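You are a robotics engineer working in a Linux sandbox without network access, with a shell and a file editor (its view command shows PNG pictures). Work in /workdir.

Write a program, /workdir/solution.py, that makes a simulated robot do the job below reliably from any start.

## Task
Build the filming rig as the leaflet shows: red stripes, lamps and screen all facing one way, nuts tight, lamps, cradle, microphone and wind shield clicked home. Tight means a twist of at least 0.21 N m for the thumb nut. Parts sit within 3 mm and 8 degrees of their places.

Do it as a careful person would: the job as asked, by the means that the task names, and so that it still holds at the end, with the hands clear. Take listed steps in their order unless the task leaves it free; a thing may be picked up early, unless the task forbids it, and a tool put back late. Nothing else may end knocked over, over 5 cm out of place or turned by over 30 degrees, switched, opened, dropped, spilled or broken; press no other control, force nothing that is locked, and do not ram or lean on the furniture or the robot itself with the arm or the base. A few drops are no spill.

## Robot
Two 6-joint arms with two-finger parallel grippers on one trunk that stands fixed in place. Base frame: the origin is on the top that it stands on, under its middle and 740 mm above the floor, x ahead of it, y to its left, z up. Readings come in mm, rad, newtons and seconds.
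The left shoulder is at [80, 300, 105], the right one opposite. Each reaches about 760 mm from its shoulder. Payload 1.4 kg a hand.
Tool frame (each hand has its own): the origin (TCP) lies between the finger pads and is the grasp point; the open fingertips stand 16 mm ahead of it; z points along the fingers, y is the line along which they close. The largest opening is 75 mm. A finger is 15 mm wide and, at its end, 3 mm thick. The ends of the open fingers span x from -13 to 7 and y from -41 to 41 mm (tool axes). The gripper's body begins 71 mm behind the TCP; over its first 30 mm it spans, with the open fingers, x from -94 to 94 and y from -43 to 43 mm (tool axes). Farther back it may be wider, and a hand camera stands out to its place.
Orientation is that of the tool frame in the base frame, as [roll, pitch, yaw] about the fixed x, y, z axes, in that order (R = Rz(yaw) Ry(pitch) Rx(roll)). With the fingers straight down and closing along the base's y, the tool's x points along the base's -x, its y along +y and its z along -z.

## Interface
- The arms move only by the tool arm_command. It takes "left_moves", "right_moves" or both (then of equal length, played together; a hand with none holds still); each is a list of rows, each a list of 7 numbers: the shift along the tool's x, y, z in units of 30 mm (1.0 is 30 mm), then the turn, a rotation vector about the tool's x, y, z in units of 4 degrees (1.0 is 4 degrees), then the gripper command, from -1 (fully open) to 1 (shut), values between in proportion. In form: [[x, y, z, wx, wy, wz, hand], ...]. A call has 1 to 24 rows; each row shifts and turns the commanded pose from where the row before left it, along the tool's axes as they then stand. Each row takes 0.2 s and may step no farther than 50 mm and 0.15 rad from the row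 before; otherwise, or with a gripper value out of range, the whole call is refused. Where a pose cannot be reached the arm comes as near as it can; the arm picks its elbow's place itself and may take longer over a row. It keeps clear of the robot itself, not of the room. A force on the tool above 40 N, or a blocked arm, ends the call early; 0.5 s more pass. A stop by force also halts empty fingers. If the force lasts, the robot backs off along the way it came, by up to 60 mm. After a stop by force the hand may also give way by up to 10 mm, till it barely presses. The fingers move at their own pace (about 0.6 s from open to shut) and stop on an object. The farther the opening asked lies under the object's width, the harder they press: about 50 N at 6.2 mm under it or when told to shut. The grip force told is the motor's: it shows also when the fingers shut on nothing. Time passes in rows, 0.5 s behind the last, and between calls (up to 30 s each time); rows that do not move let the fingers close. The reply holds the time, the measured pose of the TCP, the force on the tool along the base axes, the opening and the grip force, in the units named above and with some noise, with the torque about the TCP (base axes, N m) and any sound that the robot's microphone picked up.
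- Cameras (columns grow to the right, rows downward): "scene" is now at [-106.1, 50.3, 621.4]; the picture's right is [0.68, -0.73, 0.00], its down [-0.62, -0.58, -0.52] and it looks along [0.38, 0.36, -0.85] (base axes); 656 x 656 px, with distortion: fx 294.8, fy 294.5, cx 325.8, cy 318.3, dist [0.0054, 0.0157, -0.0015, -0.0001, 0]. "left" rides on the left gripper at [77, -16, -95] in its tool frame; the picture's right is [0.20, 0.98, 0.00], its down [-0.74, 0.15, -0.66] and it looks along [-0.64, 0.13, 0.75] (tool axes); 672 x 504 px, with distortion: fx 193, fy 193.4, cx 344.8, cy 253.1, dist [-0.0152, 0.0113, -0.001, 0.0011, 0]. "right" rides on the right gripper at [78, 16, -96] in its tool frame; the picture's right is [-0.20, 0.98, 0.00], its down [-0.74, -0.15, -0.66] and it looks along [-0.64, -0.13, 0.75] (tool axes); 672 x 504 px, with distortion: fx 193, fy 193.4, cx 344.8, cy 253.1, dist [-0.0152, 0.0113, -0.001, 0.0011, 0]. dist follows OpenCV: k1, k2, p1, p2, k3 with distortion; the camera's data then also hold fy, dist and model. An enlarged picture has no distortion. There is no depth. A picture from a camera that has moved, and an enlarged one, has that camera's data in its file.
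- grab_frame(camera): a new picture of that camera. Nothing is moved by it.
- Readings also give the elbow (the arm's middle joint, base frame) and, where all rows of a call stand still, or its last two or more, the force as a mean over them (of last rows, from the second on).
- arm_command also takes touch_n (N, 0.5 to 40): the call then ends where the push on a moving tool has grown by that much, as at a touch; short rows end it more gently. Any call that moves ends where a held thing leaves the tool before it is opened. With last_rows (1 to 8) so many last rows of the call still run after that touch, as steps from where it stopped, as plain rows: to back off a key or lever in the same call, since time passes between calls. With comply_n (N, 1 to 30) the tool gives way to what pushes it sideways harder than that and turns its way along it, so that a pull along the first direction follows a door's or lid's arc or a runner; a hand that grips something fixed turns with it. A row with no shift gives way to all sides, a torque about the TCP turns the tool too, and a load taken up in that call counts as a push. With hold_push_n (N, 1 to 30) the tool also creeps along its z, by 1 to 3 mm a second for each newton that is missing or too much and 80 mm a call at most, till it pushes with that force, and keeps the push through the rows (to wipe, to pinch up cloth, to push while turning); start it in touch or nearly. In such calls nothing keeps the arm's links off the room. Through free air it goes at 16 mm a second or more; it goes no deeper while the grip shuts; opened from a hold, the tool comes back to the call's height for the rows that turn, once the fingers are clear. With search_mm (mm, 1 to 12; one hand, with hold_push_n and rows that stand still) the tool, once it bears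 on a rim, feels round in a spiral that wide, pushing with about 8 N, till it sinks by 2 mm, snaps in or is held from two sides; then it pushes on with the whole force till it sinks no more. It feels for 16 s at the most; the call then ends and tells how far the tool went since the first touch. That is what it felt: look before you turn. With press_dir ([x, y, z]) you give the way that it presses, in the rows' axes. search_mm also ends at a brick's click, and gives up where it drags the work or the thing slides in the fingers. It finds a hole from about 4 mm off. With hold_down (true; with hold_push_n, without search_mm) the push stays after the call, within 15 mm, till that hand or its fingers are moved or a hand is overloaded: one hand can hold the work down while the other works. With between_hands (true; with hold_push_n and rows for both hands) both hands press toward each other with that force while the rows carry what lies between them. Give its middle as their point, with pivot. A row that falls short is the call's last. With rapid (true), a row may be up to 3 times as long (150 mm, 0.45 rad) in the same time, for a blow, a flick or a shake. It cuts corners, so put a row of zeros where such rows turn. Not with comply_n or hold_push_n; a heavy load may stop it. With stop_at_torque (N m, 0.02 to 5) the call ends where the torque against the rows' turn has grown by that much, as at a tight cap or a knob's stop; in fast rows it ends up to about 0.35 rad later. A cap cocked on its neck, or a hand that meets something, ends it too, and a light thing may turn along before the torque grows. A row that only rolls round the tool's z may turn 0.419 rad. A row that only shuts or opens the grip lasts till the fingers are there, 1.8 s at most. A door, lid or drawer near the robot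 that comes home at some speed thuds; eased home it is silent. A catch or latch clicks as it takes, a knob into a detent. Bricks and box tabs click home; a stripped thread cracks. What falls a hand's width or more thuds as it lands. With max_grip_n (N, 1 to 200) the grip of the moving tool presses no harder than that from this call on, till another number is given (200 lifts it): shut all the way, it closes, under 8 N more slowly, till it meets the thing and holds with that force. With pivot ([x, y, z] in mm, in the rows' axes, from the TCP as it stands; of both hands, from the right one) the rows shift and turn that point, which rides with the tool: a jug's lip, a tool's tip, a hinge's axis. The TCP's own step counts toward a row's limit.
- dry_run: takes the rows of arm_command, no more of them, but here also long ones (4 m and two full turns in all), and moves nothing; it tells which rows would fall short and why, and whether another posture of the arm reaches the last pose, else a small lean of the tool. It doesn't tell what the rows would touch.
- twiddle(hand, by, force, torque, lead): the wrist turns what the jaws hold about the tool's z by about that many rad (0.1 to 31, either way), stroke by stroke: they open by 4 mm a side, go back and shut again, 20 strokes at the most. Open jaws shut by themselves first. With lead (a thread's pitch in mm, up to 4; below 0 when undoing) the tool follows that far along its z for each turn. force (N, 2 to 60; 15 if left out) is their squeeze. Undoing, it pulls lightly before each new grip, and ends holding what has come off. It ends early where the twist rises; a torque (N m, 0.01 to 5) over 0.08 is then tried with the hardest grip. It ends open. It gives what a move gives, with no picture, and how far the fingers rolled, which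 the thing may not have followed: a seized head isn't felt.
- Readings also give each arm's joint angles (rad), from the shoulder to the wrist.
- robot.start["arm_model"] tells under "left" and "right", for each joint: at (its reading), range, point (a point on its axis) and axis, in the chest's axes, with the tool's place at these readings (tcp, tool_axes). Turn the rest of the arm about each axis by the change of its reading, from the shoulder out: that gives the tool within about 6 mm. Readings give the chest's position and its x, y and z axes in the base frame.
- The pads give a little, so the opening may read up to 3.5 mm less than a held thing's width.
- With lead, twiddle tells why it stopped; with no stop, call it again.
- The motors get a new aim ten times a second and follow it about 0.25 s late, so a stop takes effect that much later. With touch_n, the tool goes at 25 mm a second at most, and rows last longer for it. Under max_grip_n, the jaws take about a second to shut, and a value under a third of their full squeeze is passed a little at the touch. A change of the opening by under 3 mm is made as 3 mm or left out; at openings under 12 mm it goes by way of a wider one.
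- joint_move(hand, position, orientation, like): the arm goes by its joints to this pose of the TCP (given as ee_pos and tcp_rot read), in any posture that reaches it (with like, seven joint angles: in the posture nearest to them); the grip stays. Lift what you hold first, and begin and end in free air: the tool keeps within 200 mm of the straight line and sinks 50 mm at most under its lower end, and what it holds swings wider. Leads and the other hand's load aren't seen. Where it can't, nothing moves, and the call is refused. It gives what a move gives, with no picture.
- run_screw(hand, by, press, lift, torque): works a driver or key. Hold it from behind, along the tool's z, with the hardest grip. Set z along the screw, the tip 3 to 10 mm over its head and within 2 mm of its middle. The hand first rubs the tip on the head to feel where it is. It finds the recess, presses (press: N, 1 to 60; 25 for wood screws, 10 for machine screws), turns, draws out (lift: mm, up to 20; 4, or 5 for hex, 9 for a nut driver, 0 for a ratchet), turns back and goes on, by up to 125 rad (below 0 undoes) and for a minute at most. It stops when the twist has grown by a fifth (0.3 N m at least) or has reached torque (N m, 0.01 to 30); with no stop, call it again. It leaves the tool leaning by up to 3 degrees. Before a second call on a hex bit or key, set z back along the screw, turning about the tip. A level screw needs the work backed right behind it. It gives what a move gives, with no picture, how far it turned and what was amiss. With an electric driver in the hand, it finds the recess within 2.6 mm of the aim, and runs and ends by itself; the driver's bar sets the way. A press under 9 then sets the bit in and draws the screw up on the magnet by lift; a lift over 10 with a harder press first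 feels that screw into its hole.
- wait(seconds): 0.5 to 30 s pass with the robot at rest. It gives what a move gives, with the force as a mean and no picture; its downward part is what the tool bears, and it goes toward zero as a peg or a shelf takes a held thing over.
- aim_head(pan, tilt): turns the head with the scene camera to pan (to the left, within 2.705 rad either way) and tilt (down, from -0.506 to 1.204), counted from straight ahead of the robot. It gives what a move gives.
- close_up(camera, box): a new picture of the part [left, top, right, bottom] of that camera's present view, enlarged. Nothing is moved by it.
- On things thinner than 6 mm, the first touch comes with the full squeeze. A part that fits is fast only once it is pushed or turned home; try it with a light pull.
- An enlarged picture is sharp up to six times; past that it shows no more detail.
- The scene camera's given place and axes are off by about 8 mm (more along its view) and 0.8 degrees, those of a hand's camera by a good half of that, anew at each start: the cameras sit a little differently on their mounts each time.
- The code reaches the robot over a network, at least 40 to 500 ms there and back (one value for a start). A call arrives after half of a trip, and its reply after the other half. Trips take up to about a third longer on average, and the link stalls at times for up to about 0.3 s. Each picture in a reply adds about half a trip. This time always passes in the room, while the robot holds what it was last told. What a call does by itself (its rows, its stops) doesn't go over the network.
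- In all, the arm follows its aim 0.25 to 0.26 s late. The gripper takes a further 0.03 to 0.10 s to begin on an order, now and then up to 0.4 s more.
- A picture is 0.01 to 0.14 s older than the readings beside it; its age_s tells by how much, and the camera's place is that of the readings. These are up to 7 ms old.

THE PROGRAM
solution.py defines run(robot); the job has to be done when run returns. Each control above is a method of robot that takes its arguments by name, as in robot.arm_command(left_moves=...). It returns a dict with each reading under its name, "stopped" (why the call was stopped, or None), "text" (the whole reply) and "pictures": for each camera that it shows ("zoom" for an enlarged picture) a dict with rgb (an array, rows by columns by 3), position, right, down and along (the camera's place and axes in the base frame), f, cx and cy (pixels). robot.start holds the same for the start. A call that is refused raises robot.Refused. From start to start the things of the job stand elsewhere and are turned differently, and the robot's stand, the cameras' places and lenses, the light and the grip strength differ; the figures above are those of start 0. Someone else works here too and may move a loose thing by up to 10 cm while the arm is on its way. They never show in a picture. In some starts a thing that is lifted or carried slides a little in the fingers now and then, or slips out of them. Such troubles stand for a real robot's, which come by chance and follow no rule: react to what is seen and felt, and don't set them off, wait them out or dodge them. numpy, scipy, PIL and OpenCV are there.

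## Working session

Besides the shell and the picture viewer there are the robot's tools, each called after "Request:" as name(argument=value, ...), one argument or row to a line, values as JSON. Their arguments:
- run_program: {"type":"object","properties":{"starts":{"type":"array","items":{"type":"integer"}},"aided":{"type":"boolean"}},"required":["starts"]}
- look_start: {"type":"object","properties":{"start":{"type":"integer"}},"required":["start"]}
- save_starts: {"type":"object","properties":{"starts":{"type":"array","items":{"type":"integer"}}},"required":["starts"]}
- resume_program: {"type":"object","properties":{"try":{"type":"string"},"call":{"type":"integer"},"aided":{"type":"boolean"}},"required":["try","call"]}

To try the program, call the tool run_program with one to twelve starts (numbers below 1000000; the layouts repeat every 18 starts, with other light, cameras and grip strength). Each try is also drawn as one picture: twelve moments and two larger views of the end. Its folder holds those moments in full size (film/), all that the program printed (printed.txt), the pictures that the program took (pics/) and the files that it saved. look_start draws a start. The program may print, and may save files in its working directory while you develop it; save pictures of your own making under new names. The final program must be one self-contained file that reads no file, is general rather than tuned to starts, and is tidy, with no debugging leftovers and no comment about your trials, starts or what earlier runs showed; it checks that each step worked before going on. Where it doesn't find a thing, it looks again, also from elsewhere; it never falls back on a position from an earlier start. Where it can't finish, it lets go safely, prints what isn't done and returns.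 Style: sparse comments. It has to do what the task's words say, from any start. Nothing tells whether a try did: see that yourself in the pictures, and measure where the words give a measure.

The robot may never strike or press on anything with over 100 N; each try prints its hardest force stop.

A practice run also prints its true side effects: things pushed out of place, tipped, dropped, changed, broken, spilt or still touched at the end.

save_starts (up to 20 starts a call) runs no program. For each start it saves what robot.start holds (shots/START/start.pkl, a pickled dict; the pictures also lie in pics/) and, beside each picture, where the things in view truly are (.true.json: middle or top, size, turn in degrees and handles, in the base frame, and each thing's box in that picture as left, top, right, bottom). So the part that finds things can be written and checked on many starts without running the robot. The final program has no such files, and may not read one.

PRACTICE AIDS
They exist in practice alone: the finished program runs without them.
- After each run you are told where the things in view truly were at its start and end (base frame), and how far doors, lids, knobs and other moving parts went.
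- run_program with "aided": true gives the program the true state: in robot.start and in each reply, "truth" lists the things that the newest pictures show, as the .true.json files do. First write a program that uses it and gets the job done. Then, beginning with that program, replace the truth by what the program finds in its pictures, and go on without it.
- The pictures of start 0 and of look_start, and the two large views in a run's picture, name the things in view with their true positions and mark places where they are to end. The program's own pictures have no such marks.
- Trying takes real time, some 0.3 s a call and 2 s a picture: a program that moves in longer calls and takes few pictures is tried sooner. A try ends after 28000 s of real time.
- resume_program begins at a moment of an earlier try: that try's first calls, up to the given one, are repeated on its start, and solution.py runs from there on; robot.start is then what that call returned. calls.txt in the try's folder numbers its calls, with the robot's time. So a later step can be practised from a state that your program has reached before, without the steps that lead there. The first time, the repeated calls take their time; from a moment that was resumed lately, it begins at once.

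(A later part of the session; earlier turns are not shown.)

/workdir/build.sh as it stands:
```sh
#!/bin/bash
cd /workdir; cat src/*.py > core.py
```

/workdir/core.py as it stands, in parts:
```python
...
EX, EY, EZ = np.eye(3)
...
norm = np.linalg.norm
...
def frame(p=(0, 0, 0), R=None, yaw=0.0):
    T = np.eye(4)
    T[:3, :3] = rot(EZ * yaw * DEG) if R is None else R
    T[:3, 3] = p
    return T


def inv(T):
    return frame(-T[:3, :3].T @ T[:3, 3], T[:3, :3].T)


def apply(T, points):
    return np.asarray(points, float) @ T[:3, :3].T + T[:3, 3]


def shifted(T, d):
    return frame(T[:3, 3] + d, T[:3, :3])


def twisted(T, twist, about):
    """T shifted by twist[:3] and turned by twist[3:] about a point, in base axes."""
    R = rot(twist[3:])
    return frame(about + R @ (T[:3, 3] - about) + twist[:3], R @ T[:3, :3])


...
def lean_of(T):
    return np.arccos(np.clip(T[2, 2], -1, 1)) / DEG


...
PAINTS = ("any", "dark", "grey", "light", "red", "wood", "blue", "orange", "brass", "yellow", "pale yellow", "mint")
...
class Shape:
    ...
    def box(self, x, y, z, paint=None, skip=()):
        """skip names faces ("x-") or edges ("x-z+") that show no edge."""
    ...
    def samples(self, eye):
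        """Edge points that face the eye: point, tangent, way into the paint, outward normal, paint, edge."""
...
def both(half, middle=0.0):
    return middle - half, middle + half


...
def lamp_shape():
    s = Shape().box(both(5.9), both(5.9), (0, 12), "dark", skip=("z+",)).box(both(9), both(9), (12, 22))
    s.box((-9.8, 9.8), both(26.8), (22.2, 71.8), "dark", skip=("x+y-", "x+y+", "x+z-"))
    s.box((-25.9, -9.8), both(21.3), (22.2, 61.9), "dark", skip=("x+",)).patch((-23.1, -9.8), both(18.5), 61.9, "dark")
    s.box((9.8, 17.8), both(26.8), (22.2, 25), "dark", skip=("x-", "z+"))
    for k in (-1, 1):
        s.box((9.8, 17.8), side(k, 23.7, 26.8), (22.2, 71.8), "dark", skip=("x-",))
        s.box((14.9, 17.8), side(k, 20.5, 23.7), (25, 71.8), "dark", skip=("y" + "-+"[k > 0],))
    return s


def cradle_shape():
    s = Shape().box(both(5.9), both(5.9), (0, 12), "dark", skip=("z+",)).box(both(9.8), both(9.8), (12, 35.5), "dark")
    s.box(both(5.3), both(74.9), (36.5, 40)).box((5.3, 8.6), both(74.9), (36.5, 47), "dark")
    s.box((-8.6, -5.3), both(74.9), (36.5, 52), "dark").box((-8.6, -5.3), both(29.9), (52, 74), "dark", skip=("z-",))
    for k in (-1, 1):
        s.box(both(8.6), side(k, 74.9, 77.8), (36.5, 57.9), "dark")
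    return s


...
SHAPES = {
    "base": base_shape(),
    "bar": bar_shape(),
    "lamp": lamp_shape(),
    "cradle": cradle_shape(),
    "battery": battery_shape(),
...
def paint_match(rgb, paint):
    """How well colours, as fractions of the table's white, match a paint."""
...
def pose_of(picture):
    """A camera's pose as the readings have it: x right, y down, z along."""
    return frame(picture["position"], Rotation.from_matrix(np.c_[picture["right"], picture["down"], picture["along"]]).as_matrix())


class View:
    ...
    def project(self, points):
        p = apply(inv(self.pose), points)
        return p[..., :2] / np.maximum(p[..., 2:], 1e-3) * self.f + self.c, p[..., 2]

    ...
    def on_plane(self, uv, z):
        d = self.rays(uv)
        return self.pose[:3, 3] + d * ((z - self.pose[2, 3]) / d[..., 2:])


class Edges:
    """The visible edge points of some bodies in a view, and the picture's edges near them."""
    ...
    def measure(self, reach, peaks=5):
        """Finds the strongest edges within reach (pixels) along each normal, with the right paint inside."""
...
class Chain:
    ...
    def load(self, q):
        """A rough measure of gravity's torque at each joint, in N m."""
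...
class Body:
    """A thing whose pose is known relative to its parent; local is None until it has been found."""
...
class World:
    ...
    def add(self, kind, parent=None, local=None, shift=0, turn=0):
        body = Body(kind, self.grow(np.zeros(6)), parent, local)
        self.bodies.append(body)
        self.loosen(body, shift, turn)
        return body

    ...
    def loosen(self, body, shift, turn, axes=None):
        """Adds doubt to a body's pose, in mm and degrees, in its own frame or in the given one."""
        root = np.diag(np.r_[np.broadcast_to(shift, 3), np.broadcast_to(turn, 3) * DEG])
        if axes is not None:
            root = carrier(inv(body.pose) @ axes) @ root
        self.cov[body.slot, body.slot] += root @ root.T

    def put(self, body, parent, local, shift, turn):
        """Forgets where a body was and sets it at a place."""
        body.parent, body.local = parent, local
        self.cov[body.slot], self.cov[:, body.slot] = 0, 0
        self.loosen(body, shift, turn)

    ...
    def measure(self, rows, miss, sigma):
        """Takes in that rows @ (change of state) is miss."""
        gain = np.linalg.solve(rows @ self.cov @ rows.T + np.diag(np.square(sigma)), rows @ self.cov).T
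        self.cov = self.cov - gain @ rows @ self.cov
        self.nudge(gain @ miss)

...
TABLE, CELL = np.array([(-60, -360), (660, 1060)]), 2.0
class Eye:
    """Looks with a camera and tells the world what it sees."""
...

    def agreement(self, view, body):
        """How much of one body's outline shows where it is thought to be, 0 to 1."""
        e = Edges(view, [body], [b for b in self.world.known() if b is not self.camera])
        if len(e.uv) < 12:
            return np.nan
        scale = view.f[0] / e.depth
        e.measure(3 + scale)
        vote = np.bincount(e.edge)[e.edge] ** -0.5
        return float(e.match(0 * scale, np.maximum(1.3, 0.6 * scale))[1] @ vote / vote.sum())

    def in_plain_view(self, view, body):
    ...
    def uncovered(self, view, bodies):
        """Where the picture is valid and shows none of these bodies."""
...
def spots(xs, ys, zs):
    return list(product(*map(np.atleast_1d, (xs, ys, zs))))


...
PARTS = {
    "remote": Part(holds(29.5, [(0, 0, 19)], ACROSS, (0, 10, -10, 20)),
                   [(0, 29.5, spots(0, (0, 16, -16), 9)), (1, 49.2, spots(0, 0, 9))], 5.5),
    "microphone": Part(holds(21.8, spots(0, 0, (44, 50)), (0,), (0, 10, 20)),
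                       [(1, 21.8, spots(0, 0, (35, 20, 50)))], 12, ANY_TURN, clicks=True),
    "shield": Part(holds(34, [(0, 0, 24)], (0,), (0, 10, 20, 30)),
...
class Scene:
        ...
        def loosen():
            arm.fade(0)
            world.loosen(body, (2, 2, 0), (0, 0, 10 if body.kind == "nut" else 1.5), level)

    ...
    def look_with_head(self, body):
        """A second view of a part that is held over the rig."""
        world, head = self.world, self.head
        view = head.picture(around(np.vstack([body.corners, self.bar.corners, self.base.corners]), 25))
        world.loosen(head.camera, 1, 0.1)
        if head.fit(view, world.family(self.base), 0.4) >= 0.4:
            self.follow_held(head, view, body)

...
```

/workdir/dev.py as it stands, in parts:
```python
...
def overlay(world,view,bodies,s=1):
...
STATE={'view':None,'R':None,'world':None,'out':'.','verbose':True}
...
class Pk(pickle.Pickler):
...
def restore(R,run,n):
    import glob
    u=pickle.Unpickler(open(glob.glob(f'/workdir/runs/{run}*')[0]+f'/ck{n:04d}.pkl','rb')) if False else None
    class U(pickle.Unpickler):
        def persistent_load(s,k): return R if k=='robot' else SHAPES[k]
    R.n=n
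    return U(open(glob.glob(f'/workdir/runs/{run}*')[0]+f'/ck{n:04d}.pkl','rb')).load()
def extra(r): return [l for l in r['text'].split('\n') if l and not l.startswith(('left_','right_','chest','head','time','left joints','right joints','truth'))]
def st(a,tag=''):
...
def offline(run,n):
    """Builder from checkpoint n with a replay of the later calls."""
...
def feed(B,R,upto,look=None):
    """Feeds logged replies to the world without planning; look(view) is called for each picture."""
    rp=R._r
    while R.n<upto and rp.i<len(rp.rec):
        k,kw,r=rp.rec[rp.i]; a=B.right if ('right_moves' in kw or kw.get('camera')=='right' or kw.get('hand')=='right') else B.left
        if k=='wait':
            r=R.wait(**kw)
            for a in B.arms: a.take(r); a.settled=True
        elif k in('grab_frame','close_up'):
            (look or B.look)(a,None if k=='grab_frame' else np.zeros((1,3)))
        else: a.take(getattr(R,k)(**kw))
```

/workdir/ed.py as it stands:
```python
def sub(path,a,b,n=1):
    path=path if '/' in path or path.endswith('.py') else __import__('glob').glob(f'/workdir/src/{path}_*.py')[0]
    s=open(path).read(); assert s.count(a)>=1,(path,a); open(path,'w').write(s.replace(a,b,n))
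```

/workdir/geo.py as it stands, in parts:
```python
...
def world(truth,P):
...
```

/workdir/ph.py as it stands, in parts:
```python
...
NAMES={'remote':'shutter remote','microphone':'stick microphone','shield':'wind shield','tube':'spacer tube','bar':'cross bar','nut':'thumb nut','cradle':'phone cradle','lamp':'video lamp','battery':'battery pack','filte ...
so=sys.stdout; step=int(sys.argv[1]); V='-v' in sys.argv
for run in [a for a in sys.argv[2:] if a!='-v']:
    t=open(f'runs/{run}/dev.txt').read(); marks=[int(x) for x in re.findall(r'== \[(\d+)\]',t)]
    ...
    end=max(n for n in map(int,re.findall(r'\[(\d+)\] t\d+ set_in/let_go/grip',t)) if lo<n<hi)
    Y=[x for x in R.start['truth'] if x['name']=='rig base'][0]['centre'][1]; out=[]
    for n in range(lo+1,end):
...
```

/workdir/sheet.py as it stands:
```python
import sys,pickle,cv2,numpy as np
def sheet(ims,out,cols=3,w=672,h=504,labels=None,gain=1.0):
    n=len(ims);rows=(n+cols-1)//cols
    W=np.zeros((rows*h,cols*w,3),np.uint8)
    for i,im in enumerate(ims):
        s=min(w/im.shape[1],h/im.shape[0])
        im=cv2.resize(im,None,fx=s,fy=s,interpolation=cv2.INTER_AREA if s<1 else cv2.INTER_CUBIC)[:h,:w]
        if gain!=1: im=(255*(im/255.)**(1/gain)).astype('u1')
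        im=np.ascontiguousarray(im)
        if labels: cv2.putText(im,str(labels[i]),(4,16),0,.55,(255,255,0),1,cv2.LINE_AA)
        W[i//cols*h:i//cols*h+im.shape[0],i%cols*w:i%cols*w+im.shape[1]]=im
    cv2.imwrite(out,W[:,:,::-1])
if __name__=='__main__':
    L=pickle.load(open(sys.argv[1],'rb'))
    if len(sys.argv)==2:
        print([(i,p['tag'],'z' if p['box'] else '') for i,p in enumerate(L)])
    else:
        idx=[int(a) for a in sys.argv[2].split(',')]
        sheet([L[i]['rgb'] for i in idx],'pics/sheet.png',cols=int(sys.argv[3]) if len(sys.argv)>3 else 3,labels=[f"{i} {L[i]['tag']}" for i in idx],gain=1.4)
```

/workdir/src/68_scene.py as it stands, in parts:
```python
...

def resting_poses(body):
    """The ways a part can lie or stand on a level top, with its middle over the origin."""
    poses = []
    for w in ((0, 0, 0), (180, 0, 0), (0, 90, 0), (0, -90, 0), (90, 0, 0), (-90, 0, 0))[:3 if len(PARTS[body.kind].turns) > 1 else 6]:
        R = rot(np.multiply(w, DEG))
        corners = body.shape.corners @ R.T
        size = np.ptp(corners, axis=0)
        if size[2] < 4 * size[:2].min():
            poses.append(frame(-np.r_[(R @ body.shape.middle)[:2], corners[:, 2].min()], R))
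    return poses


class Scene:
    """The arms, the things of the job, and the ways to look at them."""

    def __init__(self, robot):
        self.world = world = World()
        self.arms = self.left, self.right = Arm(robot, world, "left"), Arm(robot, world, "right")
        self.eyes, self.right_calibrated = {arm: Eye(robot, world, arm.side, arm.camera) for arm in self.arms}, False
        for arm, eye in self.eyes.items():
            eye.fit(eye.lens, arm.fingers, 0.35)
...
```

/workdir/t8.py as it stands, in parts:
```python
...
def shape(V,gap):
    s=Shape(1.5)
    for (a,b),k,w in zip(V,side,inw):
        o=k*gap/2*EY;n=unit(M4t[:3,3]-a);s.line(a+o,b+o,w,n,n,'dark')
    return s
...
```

```bash
cd /workdir && python3 - <<'E'
from ed import sub
s=open('dev.py').read()
s=s.replace("""    return U(open(glob.glob(f'/workdir/runs/{run}*')[0]+f'/ck{n:04d}.pkl','rb')).load()
""","""    d=glob.glob(f'/workdir/runs/{run}*')[0]; B=U(open(d+f'/ck{n:04d}.pkl','rb')).load()
    if not hasattr(B,'head'):
        for a,e in B.eyes.items(): e.robot,e.name=R,a.side
        keep=R.start; R.start=pickle.load(open(d+'/log.pkl','rb'))[0]
        B.head=Eye(R,B.world,'scene',B.world.add('head',None,pose_of(R.start['pictures']['scene']),8,0.8)); R.start=keep
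        B.world.loosen(B.head.camera,0,(0,0,3),frame(B.left.chain.foot))
    for a in B.arms: a.settled=False
    return B
""")
s=s.replace("""        elif k in('grab_frame','close_up'):
""","""        elif kw.get('camera')=='scene': B.look_with_head(B.phone)
        elif k in('grab_frame','close_up'):
""")
open('dev.py','w').write(s)
E
grep -h "FALLEN\|drop trouble" runs/024_start{5,6,12}/printed.txt | cut -c1-150; grep "FALLEN at" runs/024_start{5,6,12}/dev.txt | cut -c1-120
```

```text
FALLEN remote 45 [339. 381.  61.] ([337.0, 375.0, 15.0], [50.0, 30.0, 18.0], 106.0)
FALLEN microphone 69 [275. 417.  51.] ([328.0, 381.0, 11.0], [22.0, 22.0, 81.0], -169.0)
FALLEN shield 92 [311. 324.  70.] None
FALLEN tube 116 [265. 569. 107.] ([324.0, 583.0, 11.0], [22.0, 22.0, 80.0], 111.0)
drop trouble tube something is in the hand's way
FALLEN nut 147 [299. 617.  36.] ([312.0, 612.0, 8.0], [30.0, 30.0, 15.0], 96.0)
FALLEN nut 171 [302. 644. 103.] ([312.0, 612.0, 8.0], [30.0, 30.0, 15.0], 96.0)
FALLEN cradle 196 [207. 558. 108.] ([219.0, 557.0, 37.0], [156.0, 20.0, 74.0], 92.0)
FALLEN lamp 221 [169. 179.  47.] ([183.0, 61.0, 44.0], [54.0, 44.0, 72.0], 103.0)
FALLEN lamp 245 [192.  85.  59.] ([91.0, 17.0, 34.0], [54.0, 44.0, 72.0], 89.0)
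FALLEN battery 269 [207. 383. 165.] ([126.0, 368.0, 6.0], [36.0, 12.0, 54.0], 86.0)
FALLEN battery 293 [224. 322. 120.] ([266.0, 246.0, 12.0], [36.0, 12.0, 54.0], -76.0)
FALLEN filter 318 [301. 202.  78.] ([272.0, 180.0, 35.0], [46.0, 4.0, 62.0], 103.0)
FALLEN filter 343 [258. 300. 102.] ([295.0, 303.0, 24.0], [46.0, 4.0, 62.0], 110.0)
FALLEN phone 370 [196. 433. 163.] ([230.0, 453.0, 37.0], [147.0, 9.0, 71.0], 46.0)
FALLEN bar 395 [202. 412. 151.] ([239.0, 414.0, 34.0], [320.0, 36.0, 14.0], 96.0)
FALLEN remote 45 [394. 352.  41.] ([384.0, 347.0, 23.0], [50.0, 30.0, 18.0], 89.0)
FALLEN microphone 70 [312. 544.  46.] ([302.0, 544.0, 41.0], [22.0, 22.0, 81.0], 79.0)
FALLEN shield 95 [285. 298.  45.] None
FALLEN tube 121 [325. 539. 131.] ([380.0, 570.0, 11.0], [22.0, 22.0, 80.0], 33.0)
FALLEN tube 146 [229. 510. 145.] ([219.0, 506.0, 52.0], [22.0, 22.0, 80.0], 90.0)
FALLEN nut 170 [329. 408. 137.] ([366.0, 404.0, 8.0], [30.0, 30.0, 15.0], 49.0)
FALLEN nut 195 [274. 546. 116.] ([249.0, 567.0, 8.0], [30.0, 30.0, 15.0], -9.0)
FALLEN cradle 220 [260. 615.  87.] ([209.0, 596.0, 26.0], [156.0, 20.0, 74.0], 92.0)
FALLEN lamp 245 [220. 272. 119.] ([298.0, 231.0, 27.0], [54.0, 44.0, 72.0], -52.0)
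FALLEN lamp 269 [220.  31.  89.] ([81.0, 11.0, 36.0], [54.0, 44.0, 72.0], 109.0)
FALLEN battery 294 [251.  21.  85.] ([218.0, 8.0, 26.0], [36.0, 12.0, 54.0], 113.0)
FALLEN battery 318 [221. 333. 150.] ([370.0, 108.0, 6.0], [36.0, 12.0, 54.0], 0.0)
FALLEN filter 343 [304.  64.  44.] ([326.0, 55.0, 14.0], [46.0, 4.0, 62.0], 111.0)
FALLEN filter 367 [218. 380. 173.] ([252.0, 333.0, 23.0], [46.0, 4.0, 62.0], 47.0)
FALLEN phone 393 [232. 474. 160.] ([225.0, 405.0, 86.0], [147.0, 9.0, 71.0], 175.0)
FALLEN bar 419 [254. 417. 134.] ([250.0, 411.0, 27.0], [320.0, 36.0, 14.0], 75.0)
FALLEN cradle 601 [240. 502.  83.] ([222.0, 495.0, 30.0], [156.0, 20.0, 74.0], 86.0)
FALLEN lamp 627 [225. 389. 126.] ([332.0, 311.0, 28.0], [54.0, 44.0, 72.0], -158.0)
FALLEN lamp 652 [150. -23.  66.] ([155.0, -24.0, 56.0], [54.0, 44.0, 72.0], 81.0)
FALLEN battery 676 [229.  -7.  95.] ([225.0, 2.0, 41.0], [36.0, 12.0, 54.0], 78.0)
FALLEN battery 700 [246. 127. 100.] ([288.0, 113.0, 6.0], [36.0, 12.0, 54.0], 73.0)
FALLEN filter 725 [285.  22. 104.] ([249.0, 0.0, 35.0], [46.0, 4.0, 62.0], 78.0)
FALLEN filter 749 [264. 222. 160.] ([342.0, 10.0, 2.0], [46.0, 4.0, 62.0], 82.0)
FALLEN phone 785 [157. 591.  81.] ([117.0, 569.0, 15.0], [147.0, 9.0, 71.0], 96.0)
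runs/024_start5/dev.txt:== [35] t=90 remote FALLEN at [339. 381.  61.]
runs/024_start5/dev.txt:== [59] t=135 microphone FALLEN at [275. 417.  51.]
runs/024_start5/dev.txt:== [84] t=180 shield FALLEN at [311. 324.  70.]
runs/024_start5/dev.txt:== [106] t=220 tube FALLEN at [265. 569. 107.]
runs/024_start5/dev.txt:== [137] t=271 nut FALLEN at [299. 617.  36.]
runs/024_start5/dev.txt:== [161] t=310 nut FALLEN at [302. 644. 103.]
runs/024_start5/dev.txt:== [186] t=349 cradle FALLEN at [207. 558. 108.]
runs/024_start5/dev.txt:== [211] t=394 lamp FALLEN at [169. 179.  47.]
runs/024_start5/dev.txt:== [235] t=434 lamp FALLEN at [192.  85.  59.]
runs/024_start5/dev.txt:== [259] t=473 battery FALLEN at [207. 383. 165.]
runs/024_start5/dev.txt:== [283] t=513 battery FALLEN at [224. 322. 120.]
runs/024_start5/dev.txt:== [308] t=553 filter FALLEN at [301. 202.  78.]
runs/024_start5/dev.txt:== [333] t=593 filter FALLEN at [258. 300. 102.]
runs/024_start5/dev.txt:== [360] t=637 phone FALLEN at [196. 433. 163.]
runs/024_start5/dev.txt:== [385] t=678 bar FALLEN at [202. 412. 151.]
runs/024_start6/dev.txt:== [35] t=88 remote FALLEN at [394. 352.  41.]
runs/024_start6/dev.txt:== [60] t=134 microphone FALLEN at [312. 544.  46.]
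runs/024_start6/dev.txt:== [87] t=183 shield FALLEN at [285. 298.  45.]
runs/024_start6/dev.txt:== [111] t=226 tube FALLEN at [325. 539. 131.]
runs/024_start6/dev.txt:== [136] t=268 tube FALLEN at [229. 510. 145.]
runs/024_start6/dev.txt:== [160] t=307 nut FALLEN at [329. 408. 137.]
runs/024_start6/dev.txt:== [185] t=347 nut FALLEN at [274. 546. 116.]
runs/024_start6/dev.txt:== [210] t=388 cradle FALLEN at [260. 615.  87.]
runs/024_start6/dev.txt:== [235] t=433 lamp FALLEN at [220. 272. 119.]
runs/024_start6/dev.txt:== [259] t=475 lamp FALLEN at [220.  31.  89.]
runs/024_start6/dev.txt:== [284] t=517 battery FALLEN at [251.  21.  85.]
runs/024_start6/dev.txt:== [308] t=557 battery FALLEN at [221. 333. 150.]
runs/024_start6/dev.txt:== [333] t=599 filter FALLEN at [304.  64.  44.]
runs/024_start6/dev.txt:== [357] t=639 filter FALLEN at [218. 380. 173.]
runs/024_start6/dev.txt:== [383] t=682 phone FALLEN at [232. 474. 160.]
runs/024_start6/dev.txt:== [409] t=725 bar FALLEN at [254. 417. 134.]
runs/024_start12/dev.txt:== [591] t=957 cradle FALLEN at [240. 502.  83.]
runs/024_start12/dev.txt:== [617] t=998 lamp FALLEN at [225. 389. 126.]
runs/024_start12/dev.txt:== [642] t=1038 lamp FALLEN at [150. -23.  66.]
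runs/024_start12/dev.txt:== [666] t=1070 battery FALLEN at [229.  -7.  95.]
runs/024_start12/dev.txt:== [690] t=1102 battery FALLEN at [246. 127. 100.]
runs/024_start12/dev.txt:== [715] t=1136 filter FALLEN at [285.  22. 104.]
runs/024_start12/dev.txt:== [739] t=1170 filter FALLEN at [264. 222. 160.]
runs/024_start12/dev.txt:== [775] t=1232 phone FALLEN at [157. 591.  81.]
```

```bash
cd /workdir && cat > fallen.py <<'E'
import re,pickle,sys
def cases():
    out=[]
    for run in ('024_start5','024_start6','024_start12'):
        t=open(f'/workdir/runs/{run}/dev.txt').read()
        cks=re.findall(r'== \[(\d+)\] t=\d+ (\w+) FALLEN',t); ends=re.findall(r'^FALLEN \w+ (\d+)',t,re.M)
        out+=[(run,int(a),int(b),k) for (a,k),b in zip(cks,ends)]
    return out
if __name__=='__main__':
    from sheet import sheet
    logs={}; ims=[]; labs=[]
    for i,(run,a,b,k) in enumerate(cases()):
        rec=logs.setdefault(run,None) or logs.__setitem__(run,pickle.load(open(f'/workdir/runs/{run}/log.pkl','rb'))[1]) or logs[run]
        z=[r['pictures']['zoom']['rgb'] for kk,kw,r in rec[a:b] if kk=='close_up']
        ims.append(z[1 if len(z)>2 else 0]); labs.append(f'{i} {k}')
    sheet(ims,'pics/sheet.png',cols=7,w=288,h=216,labels=labs,gain=1.3)
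E
python3 fallen.py
```

```text
(no output)
```

View /workdir/pics/sheet.png

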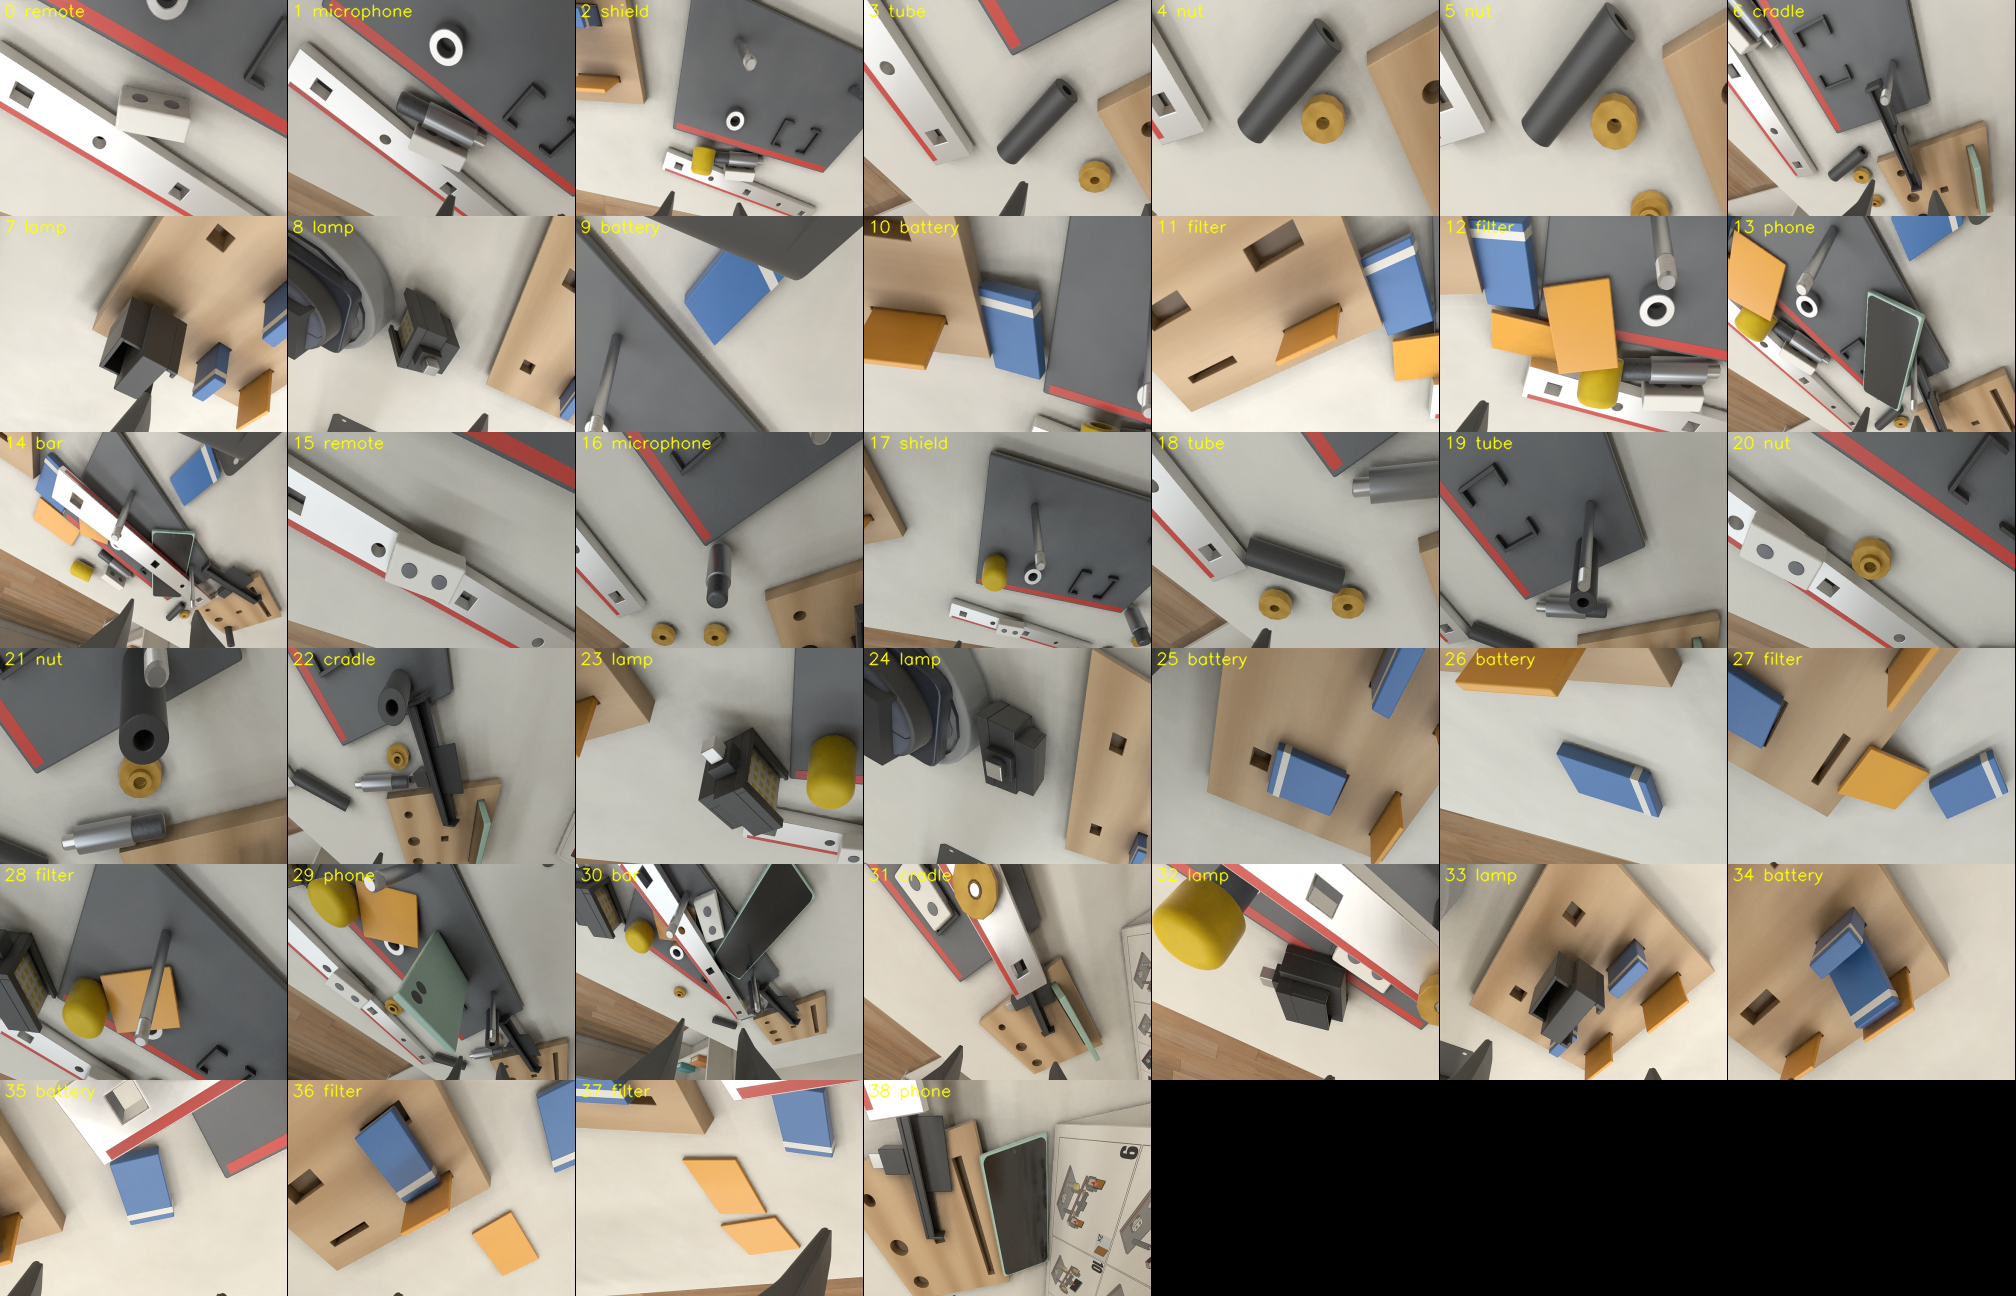

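```bash
cd /workdir && python3 - <<'E'
import pickle,cv2
from fallen import cases
from sheet import sheet
c=cases(); ims=[]
for i in (29,38,23,8):
    run,a,b,k=c[i]; rec=pickle.load(open(f'runs/{run}/log.pkl','rb'))[1]
    z=[r['pictures']['zoom']['rgb'] for kk,kw,r in rec[a:b] if kk=='close_up']; ims+=[z[1],z[3]][:2 if i in(29,) else 1]
    if i==29: print([t for t in rec[b-1][2]['truth'] if t['name']=='smartphone'])
ims.append(cv2.imread('runs/026_start17/pics/1042_zoom.png')[:,:,::-1])
sheet(ims,'pics/sheet.png',cols=3,gain=1.5)
E
```

```text
[{'name': 'smartphone', 'centre': [225.0, 405.0, 86.0], 'size': [147.0, 9.0, 71.0], 'yaw': 175.0, 'tilt': 90, 'foot_top_z': [12.0, 159.0]}]
```

View /workdir/pics/sheet.png

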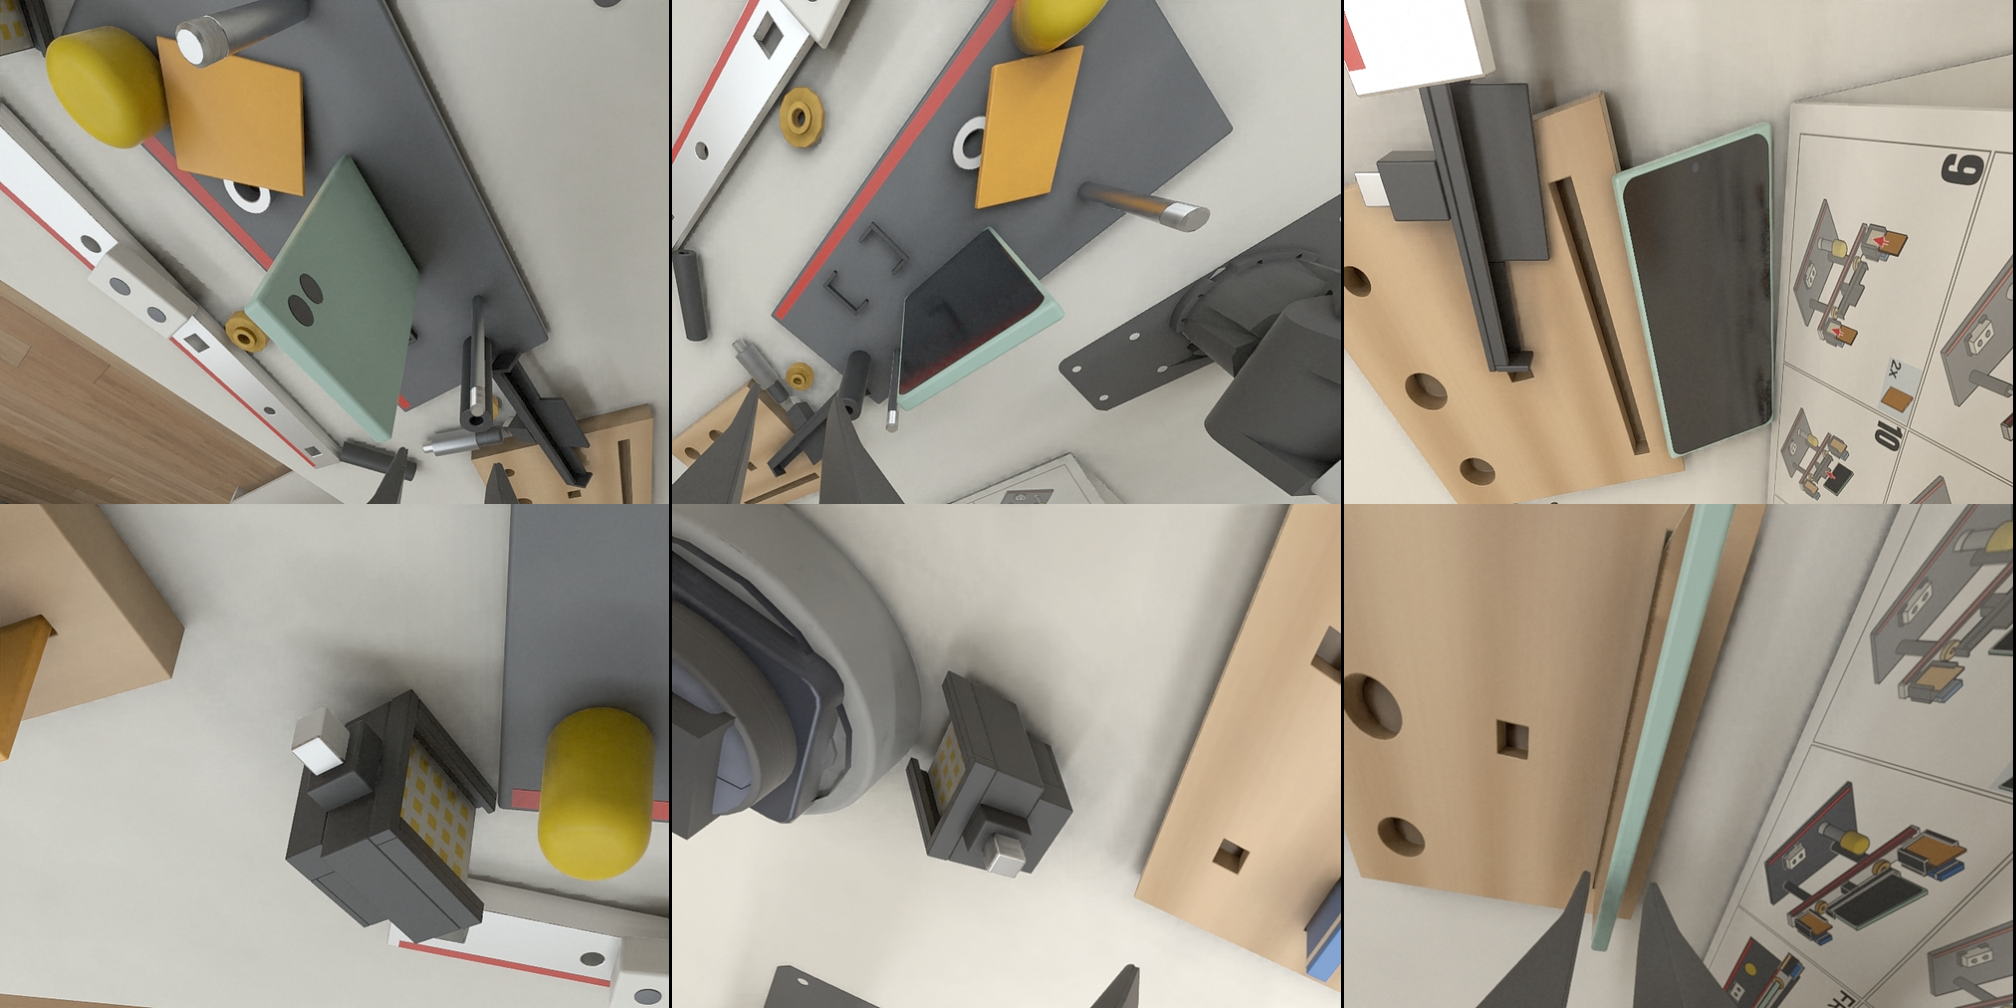

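```bash
cd /workdir && cat > src/66_scan.py <<'E'


def resting_poses(body):
    """The ways a part can lie or stand on a level top, with its middle over the origin."""
    hulls = [ConvexHull(corners) for _, corners in body.shape.solids]
    centre = np.average([hull.points.mean(0) for hull in hulls], 0, [hull.volume for hull in hulls])
    faces, poses = ConvexHull(body.shape.corners).equations, []
    for face in faces:
        down, height = face[:3], -face @ np.r_[centre, 1]
        stable = (faces @ np.r_[centre + (height - 0.01) * down, 1]).max() < 0
        alike = [abs(T[2, 2] + down[2]) if len(PARTS[body.kind].turns) > 1 else norm(T[2, :3] + down) for T in poses]
        if stable and min(alike, default=1) > 0.2:
            R = Rotation.align_vectors([-EZ], [down])[0].as_matrix()
            poses.append(frame(np.r_[-(R @ body.shape.middle)[:2], -face[3]], R))
    return poses


def pulled(image, by):
    """Each pixel takes the value that lies some way from it."""
    return cv2.warpAffine(image, np.c_[np.eye(2), -by], image.shape[1::-1], borderMode=cv2.BORDER_REPLICATE)


class Scan:
    """Tries many poses of a fallen part against one picture, whose edges are smeared over some mm."""

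    def __init__(self, eye, view, body, place, smear):
        self.view, self.body, self.smear = view, Body(body.kind, None), smear
        known = [b for b in eye.world.known() if b is not eye.camera]
        tops = [b for b in known if b.parent is None and b.kind in ("base", "lamp tray", "phone tray")]
        self.ground = np.zeros(np.int32(np.ptp(TABLE, axis=0) / CELL)[::-1], np.float32)
        for b in tops:
            corners = apply(b.pose, b.shape.solids[0][1])
            cv2.fillConvexPoly(self.ground, cv2.convexHull(np.int32((corners[:, :2] - TABLE[0]) / CELL)), corners[:, 2].max())
        self.skin = np.vstack([body.shape.corners, body.shape.skin[::len(body.shape.skin) // 40]])
        reach = smear * view.f[0] / view.project(place)[1]
        disc = cv2.getStructuringElement(cv2.MORPH_ELLIPSE, (2 * int(0.6 * reach) + 1,) * 2)
        free = cv2.erode(eye.uncovered(view, [b for b in known if b not in tops]), disc)
        step = max(0.8, reach / 5)
        image = cv2.GaussianBlur(view.rgb, (0, 0), 0.6 * step + 0.2)
        self.paints = np.unique(body.shape.samples(500 * np.ones(3))[:, 12].tolist() + [row[0, 15] for row in body.shape.rows])
        matches = [np.float32(paint_match(image, PAINTS[int(paint)])) for paint in self.paints]
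        ways = step * np.array([(np.cos(a), np.sin(a)) for a in np.arange(16) * np.pi / 8])
        changes = [norm(pulled(image, way) - pulled(image, -way), axis=2) for way in ways[:8]]
        self.maps = np.zeros((len(matches), 16, *free.shape), np.float32)
        for k, way in enumerate(ways):
            change = changes[k % 8]
            crest = (change > 2.2 * changes[(k + 4) % 8]) & (change >= np.maximum(pulled(change, way), pulled(change, -way)))
            contrast = (change / (image.mean(2) + 0.12)) ** 2
            strength = crest * free * contrast / (contrast + 0.1 ** 2)
            for maps, match in zip(self.maps, matches):
                near = cv2.dilate(strength * np.maximum(pulled(match, 2 * way), pulled(match, 3 * way)), disc)
                maps[k] = cv2.GaussianBlur(near, (0, 0), 0.4 * reach) - np.where(free, 0.35, 0.1)

    def best_shift(self, pose, span):
        """The best score and pose among level shifts of a pose, each set down on what lies under it."""
        steps = self.smear * np.arange(-(span // self.smear), span // self.smear + 1)
        shifts = np.array(spots(steps, steps, 0.0))
        points = apply(pose, self.skin) + shifts[:, None]
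        under = cv2.remap(self.ground, np.float32((points[..., :2] - TABLE[0]) / CELL), None, cv2.INTER_NEAREST)
        shifts[:, 2] = (under - points[..., 2]).max(1)
        self.body.local = shifted(pose, shifts[len(shifts) // 2])
        e = Edges(self.view, [self.body], [self.body], 70)
        if len(e.uv) < 12:
            return -1, pose
        uv = self.view.project(e.points + (shifts - shifts[len(shifts) // 2])[:, None])[0]
        col, row = np.rint(uv.clip(0, self.view.size - 1)).astype(int).T
        way = np.rint(np.arctan2(*e.normal.T[::-1]) * 8 / np.pi).astype(int) % 16
        scores = self.maps[np.searchsorted(self.paints, e.paint), way, row.T, col.T] @ np.bincount(e.edge)[e.edge] ** -0.5
        return scores.max(), shifted(pose, shifts[scores.argmax()])

    def lying(self, places, span):
        """The part's resting poses in all turns, each at its best shift from each place."""
        found = []
        for rest in resting_poses(self.body):
            radius = norm(apply(rest, self.skin)[:, :2], axis=1).max()
            upright = len(PARTS[self.body.kind].turns) > 1 and abs(rest[2, 2]) > 0.99
            for yaw in np.linspace(0, 360, 1 if upright else int(2.2 * radius / self.smear) + 6, endpoint=False):
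                found += [self.best_shift(frame(place, yaw=yaw) @ rest, span) for place in places]
        return found

    def leaning(self, found):
        """Adds the best of some poses, leaned at random, since a part may lie against something."""
        rng, middle = np.random.default_rng(0), self.body.shape.middle
        radii = norm(np.cross(np.eye(3), np.ptp(self.skin, axis=0) / 2), axis=1)
        for spread in (12, 8, 5, 3):
            for pose in self.apart(found, 15, 7):
                turns = rng.normal(size=(12, 3)) * spread / radii
                found += [self.best_shift(pose @ twisted(frame(), np.r_[0, 0, 0, turn], middle), 8) for turn in turns]
        return found

    def apart(self, found, count, distance, points=None):
        """The best poses that differ from each other by some distance of these points."""
        points, poses = self.skin if points is None else points, []
        for _, pose in sorted(found, key=lambda item: -item[0]):
            if len(poses) < count and all(norm(apply(pose - other, points), axis=-1).mean() > distance for other in poses):
                poses.append(pose)
        return poses
E
python3 - <<'E'
from ed import sub
import re
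s=open('src/68_scene.py').read()
a=s.index('def resting_poses'); b=s.index('class Scene:')
open('src/68_scene.py','w').write(s[:a]+s[b:])
sub('25','''box(both(5.9), both(5.9), (0, 12), "dark", skip=("z+",)).box(both(9), both(9), (12, 22))''','''box(both(5.9), both(5.9), (0, 12), "any", skip=("z+",)).box(both(9), both(9), (12, 22))''')
sub('25','''box(both(5.9), both(5.9), (0, 12), "dark", skip=("z+",)).box(both(9.8)''','''box(both(5.9), both(5.9), (0, 12), "any", skip=("z+",)).box(both(9.8)''')
sub('60','''    def agreement(self, view, body):
        """How much of one body's outline shows where it is thought to be, 0 to 1."""
        e = Edges(view, [body], [b for b in self.world.known() if b is not self.camera])
        if len(e.uv) < 12:
            return np.nan
        scale = view.f[0] / e.depth
        e.measure(3 + scale)
        vote = np.bincount(e.edge)[e.edge] ** -0.5
        return float(e.match(0 * scale, np.maximum(1.3, 0.6 * scale))[1] @ vote / vote.sum())
''','''    def votes(self, view, body):
        """The votes of a body's edges that it is where it is thought to be, and all of their votes."""
        e = Edges(view, [body], [b for b in self.world.known() if b is not self.camera])
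        if len(e.uv) < 12:
            return np.nan, np.nan
        scale = view.f[0] / e.depth
        e.measure(3 + scale)
        vote = np.bincount(e.edge)[e.edge] ** -0.5
        return e.match(0 * scale, np.maximum(1.3, 0.6 * scale))[1] @ vote, vote.sum()

    def agreement(self, view, body):
        return np.divide(*self.votes(view, body))
''')
E
./build.sh
cat > find_t.py <<'E'
"""Offline test of the search for fallen parts."""
import sys;sys.path.insert(0,'/workdir')
from dev import *
from fallen import cases
from sheet import sheet
from ph import NAMES
so=sys.stdout; C=cases(); ims=[];labs=[]
sel=[int(a) for a in sys.argv[1].split(',')] if ',' in sys.argv[1] else range(*map(int,sys.argv[1].split('-')))
for i in sel:
    run,a,b,kind=C[i]; B,R=offline(run,a); sys.stdout=open(f'/tmp/find{i}.txt','w'); rec=R._r.rec
    for x in B.world.bodies:
        if x.kind in PARTS and x.kind!='shield': x.shape=SHAPES[x.kind]
    body=[x for x in B.world.bodies if x.kind==kind and x.local is None and x.astray is not None]
    at=np.array([float(v) for v in open(f'runs/{run}/dev.txt').read().split(f'== [{a}]')[1].split('[')[1].split(']')[0].split()])
    body=min(body,key=lambda x:norm(x.astray[:3,3]-at)); last=body.astray; eye=B.eyes[B.left]
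    pics=[n+1 for n in range(a,b) if rec[n][0] in('grab_frame','close_up')]; half=len(pics)//2
    ts=[t for n in pics for t in rec[n-1][2]['truth'] if t['name']==NAMES[kind]]
    t0=time.time(); feed(B,R,pics[0]); v=B.view
    base=[x for x in R.start['truth'] if x['name']=='rig base'][0]['centre']; W=frame((base[0],base[1],0))@inv(B.base.pose)
    scan=Scan(eye,v,body,last[:3,3]*(1,1,0),5)
    found=scan.lying(np.array(spots((-130,0,130),(-130,0,130),0))+last[:3,3]*(1,1,0),65)
    top=scan.apart(found,4,40,body.shape.middle[None]); sc={id(p):s for s,p in found}
    line=f'{i} {kind} coarse {time.time()-t0:.0f}s '+' '.join(f"{sc[id(p)]:.1f}{apply(W@p,body.shape.middle)[:2].round().astype(int)}" for p in top)
    feed(B,R,pics[half-1]); v=B.view; t0=time.time()
    mid=v.on_plane(v.size/2,15) if half==3 else apply(top[0],body.shape.middle)
    p=min(top,key=lambda p:norm(apply(p,body.shape.middle)[:2]-mid[:2])); rank=[q is p for q in top].index(True)
    if norm(apply(p,body.shape.middle)[:2]-mid[:2])>45: rank='MISS'; place=mid
    else: place=apply(p,body.shape.middle)
    guesses=B.first_guesses(body,place,last); t1=time.time()-t0
    first=[f'{s:.1f}' for s,*_ in guesses[:4]]
    if guesses: B.weigh(body,guesses[:1]); ims.append(overlay(B.world,v,[body])); B.world.put(body,None,None,0,0)
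    else: ims.append(overlay(B.world,v,[]))
    feed(B,R,pics[-1]); guesses=B.weigh(body,guesses); v=B.view
    if body.local is not None:
        m=apply(W,body.middle); t=min(ts,key=lambda t:norm(m-t['centre'])) if ts else None
        line+=f" rank {rank} fine {t1:.0f}s {first} -> {[round(float(g[0]),1) for g in guesses[:3]]} agree {eye.agreement(v,body):.2f} err {t and (m-t['centre']).round().astype(int)} lean {lean_of(body.pose):.0f}/{t and t.get('tilt')}"
    else: line+=f' rank {rank} none'
    ims.append(overlay(B.world,v,[body] if body.local is not None else [])); labs+=[f'{i} {kind}']*2
    STATE['view']=None; sys.stdout=so; print(line,flush=True)
sheet(ims,sys.argv[2],cols=6,w=336,h=252,labels=labs)
E
sed -i 's/^so=sys.stdout; step=/if __name__!="__main__": sys.argv=sys.argv[:]; RUNS=[]\nelse: RUNS=sys.argv[2:]\nso=sys.stdout; step=RUNS and /; s/for a in sys.argv\[2:\] if/for a in RUNS if/' ph.py; head -9 ph.py | cut -c1-100
```

```text
"""Offline: estimate of a held part against the truth. ph.py kind step run..."""
import sys;sys.path.insert(0,'/workdir')
from dev import *
import re,glob
NAMES={'remote':'shutter remote','microphone':'stick microphone','shield':'wind shield','tube':'spac
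if __name__!="__main__": sys.argv=sys.argv[:]; RUNS=[]
else: RUNS=sys.argv[2:]
so=sys.stdout; step=RUNS and int(sys.argv[1]); V='-v' in sys.argv
for run in [a for a in RUNS if a!='-v']:
```

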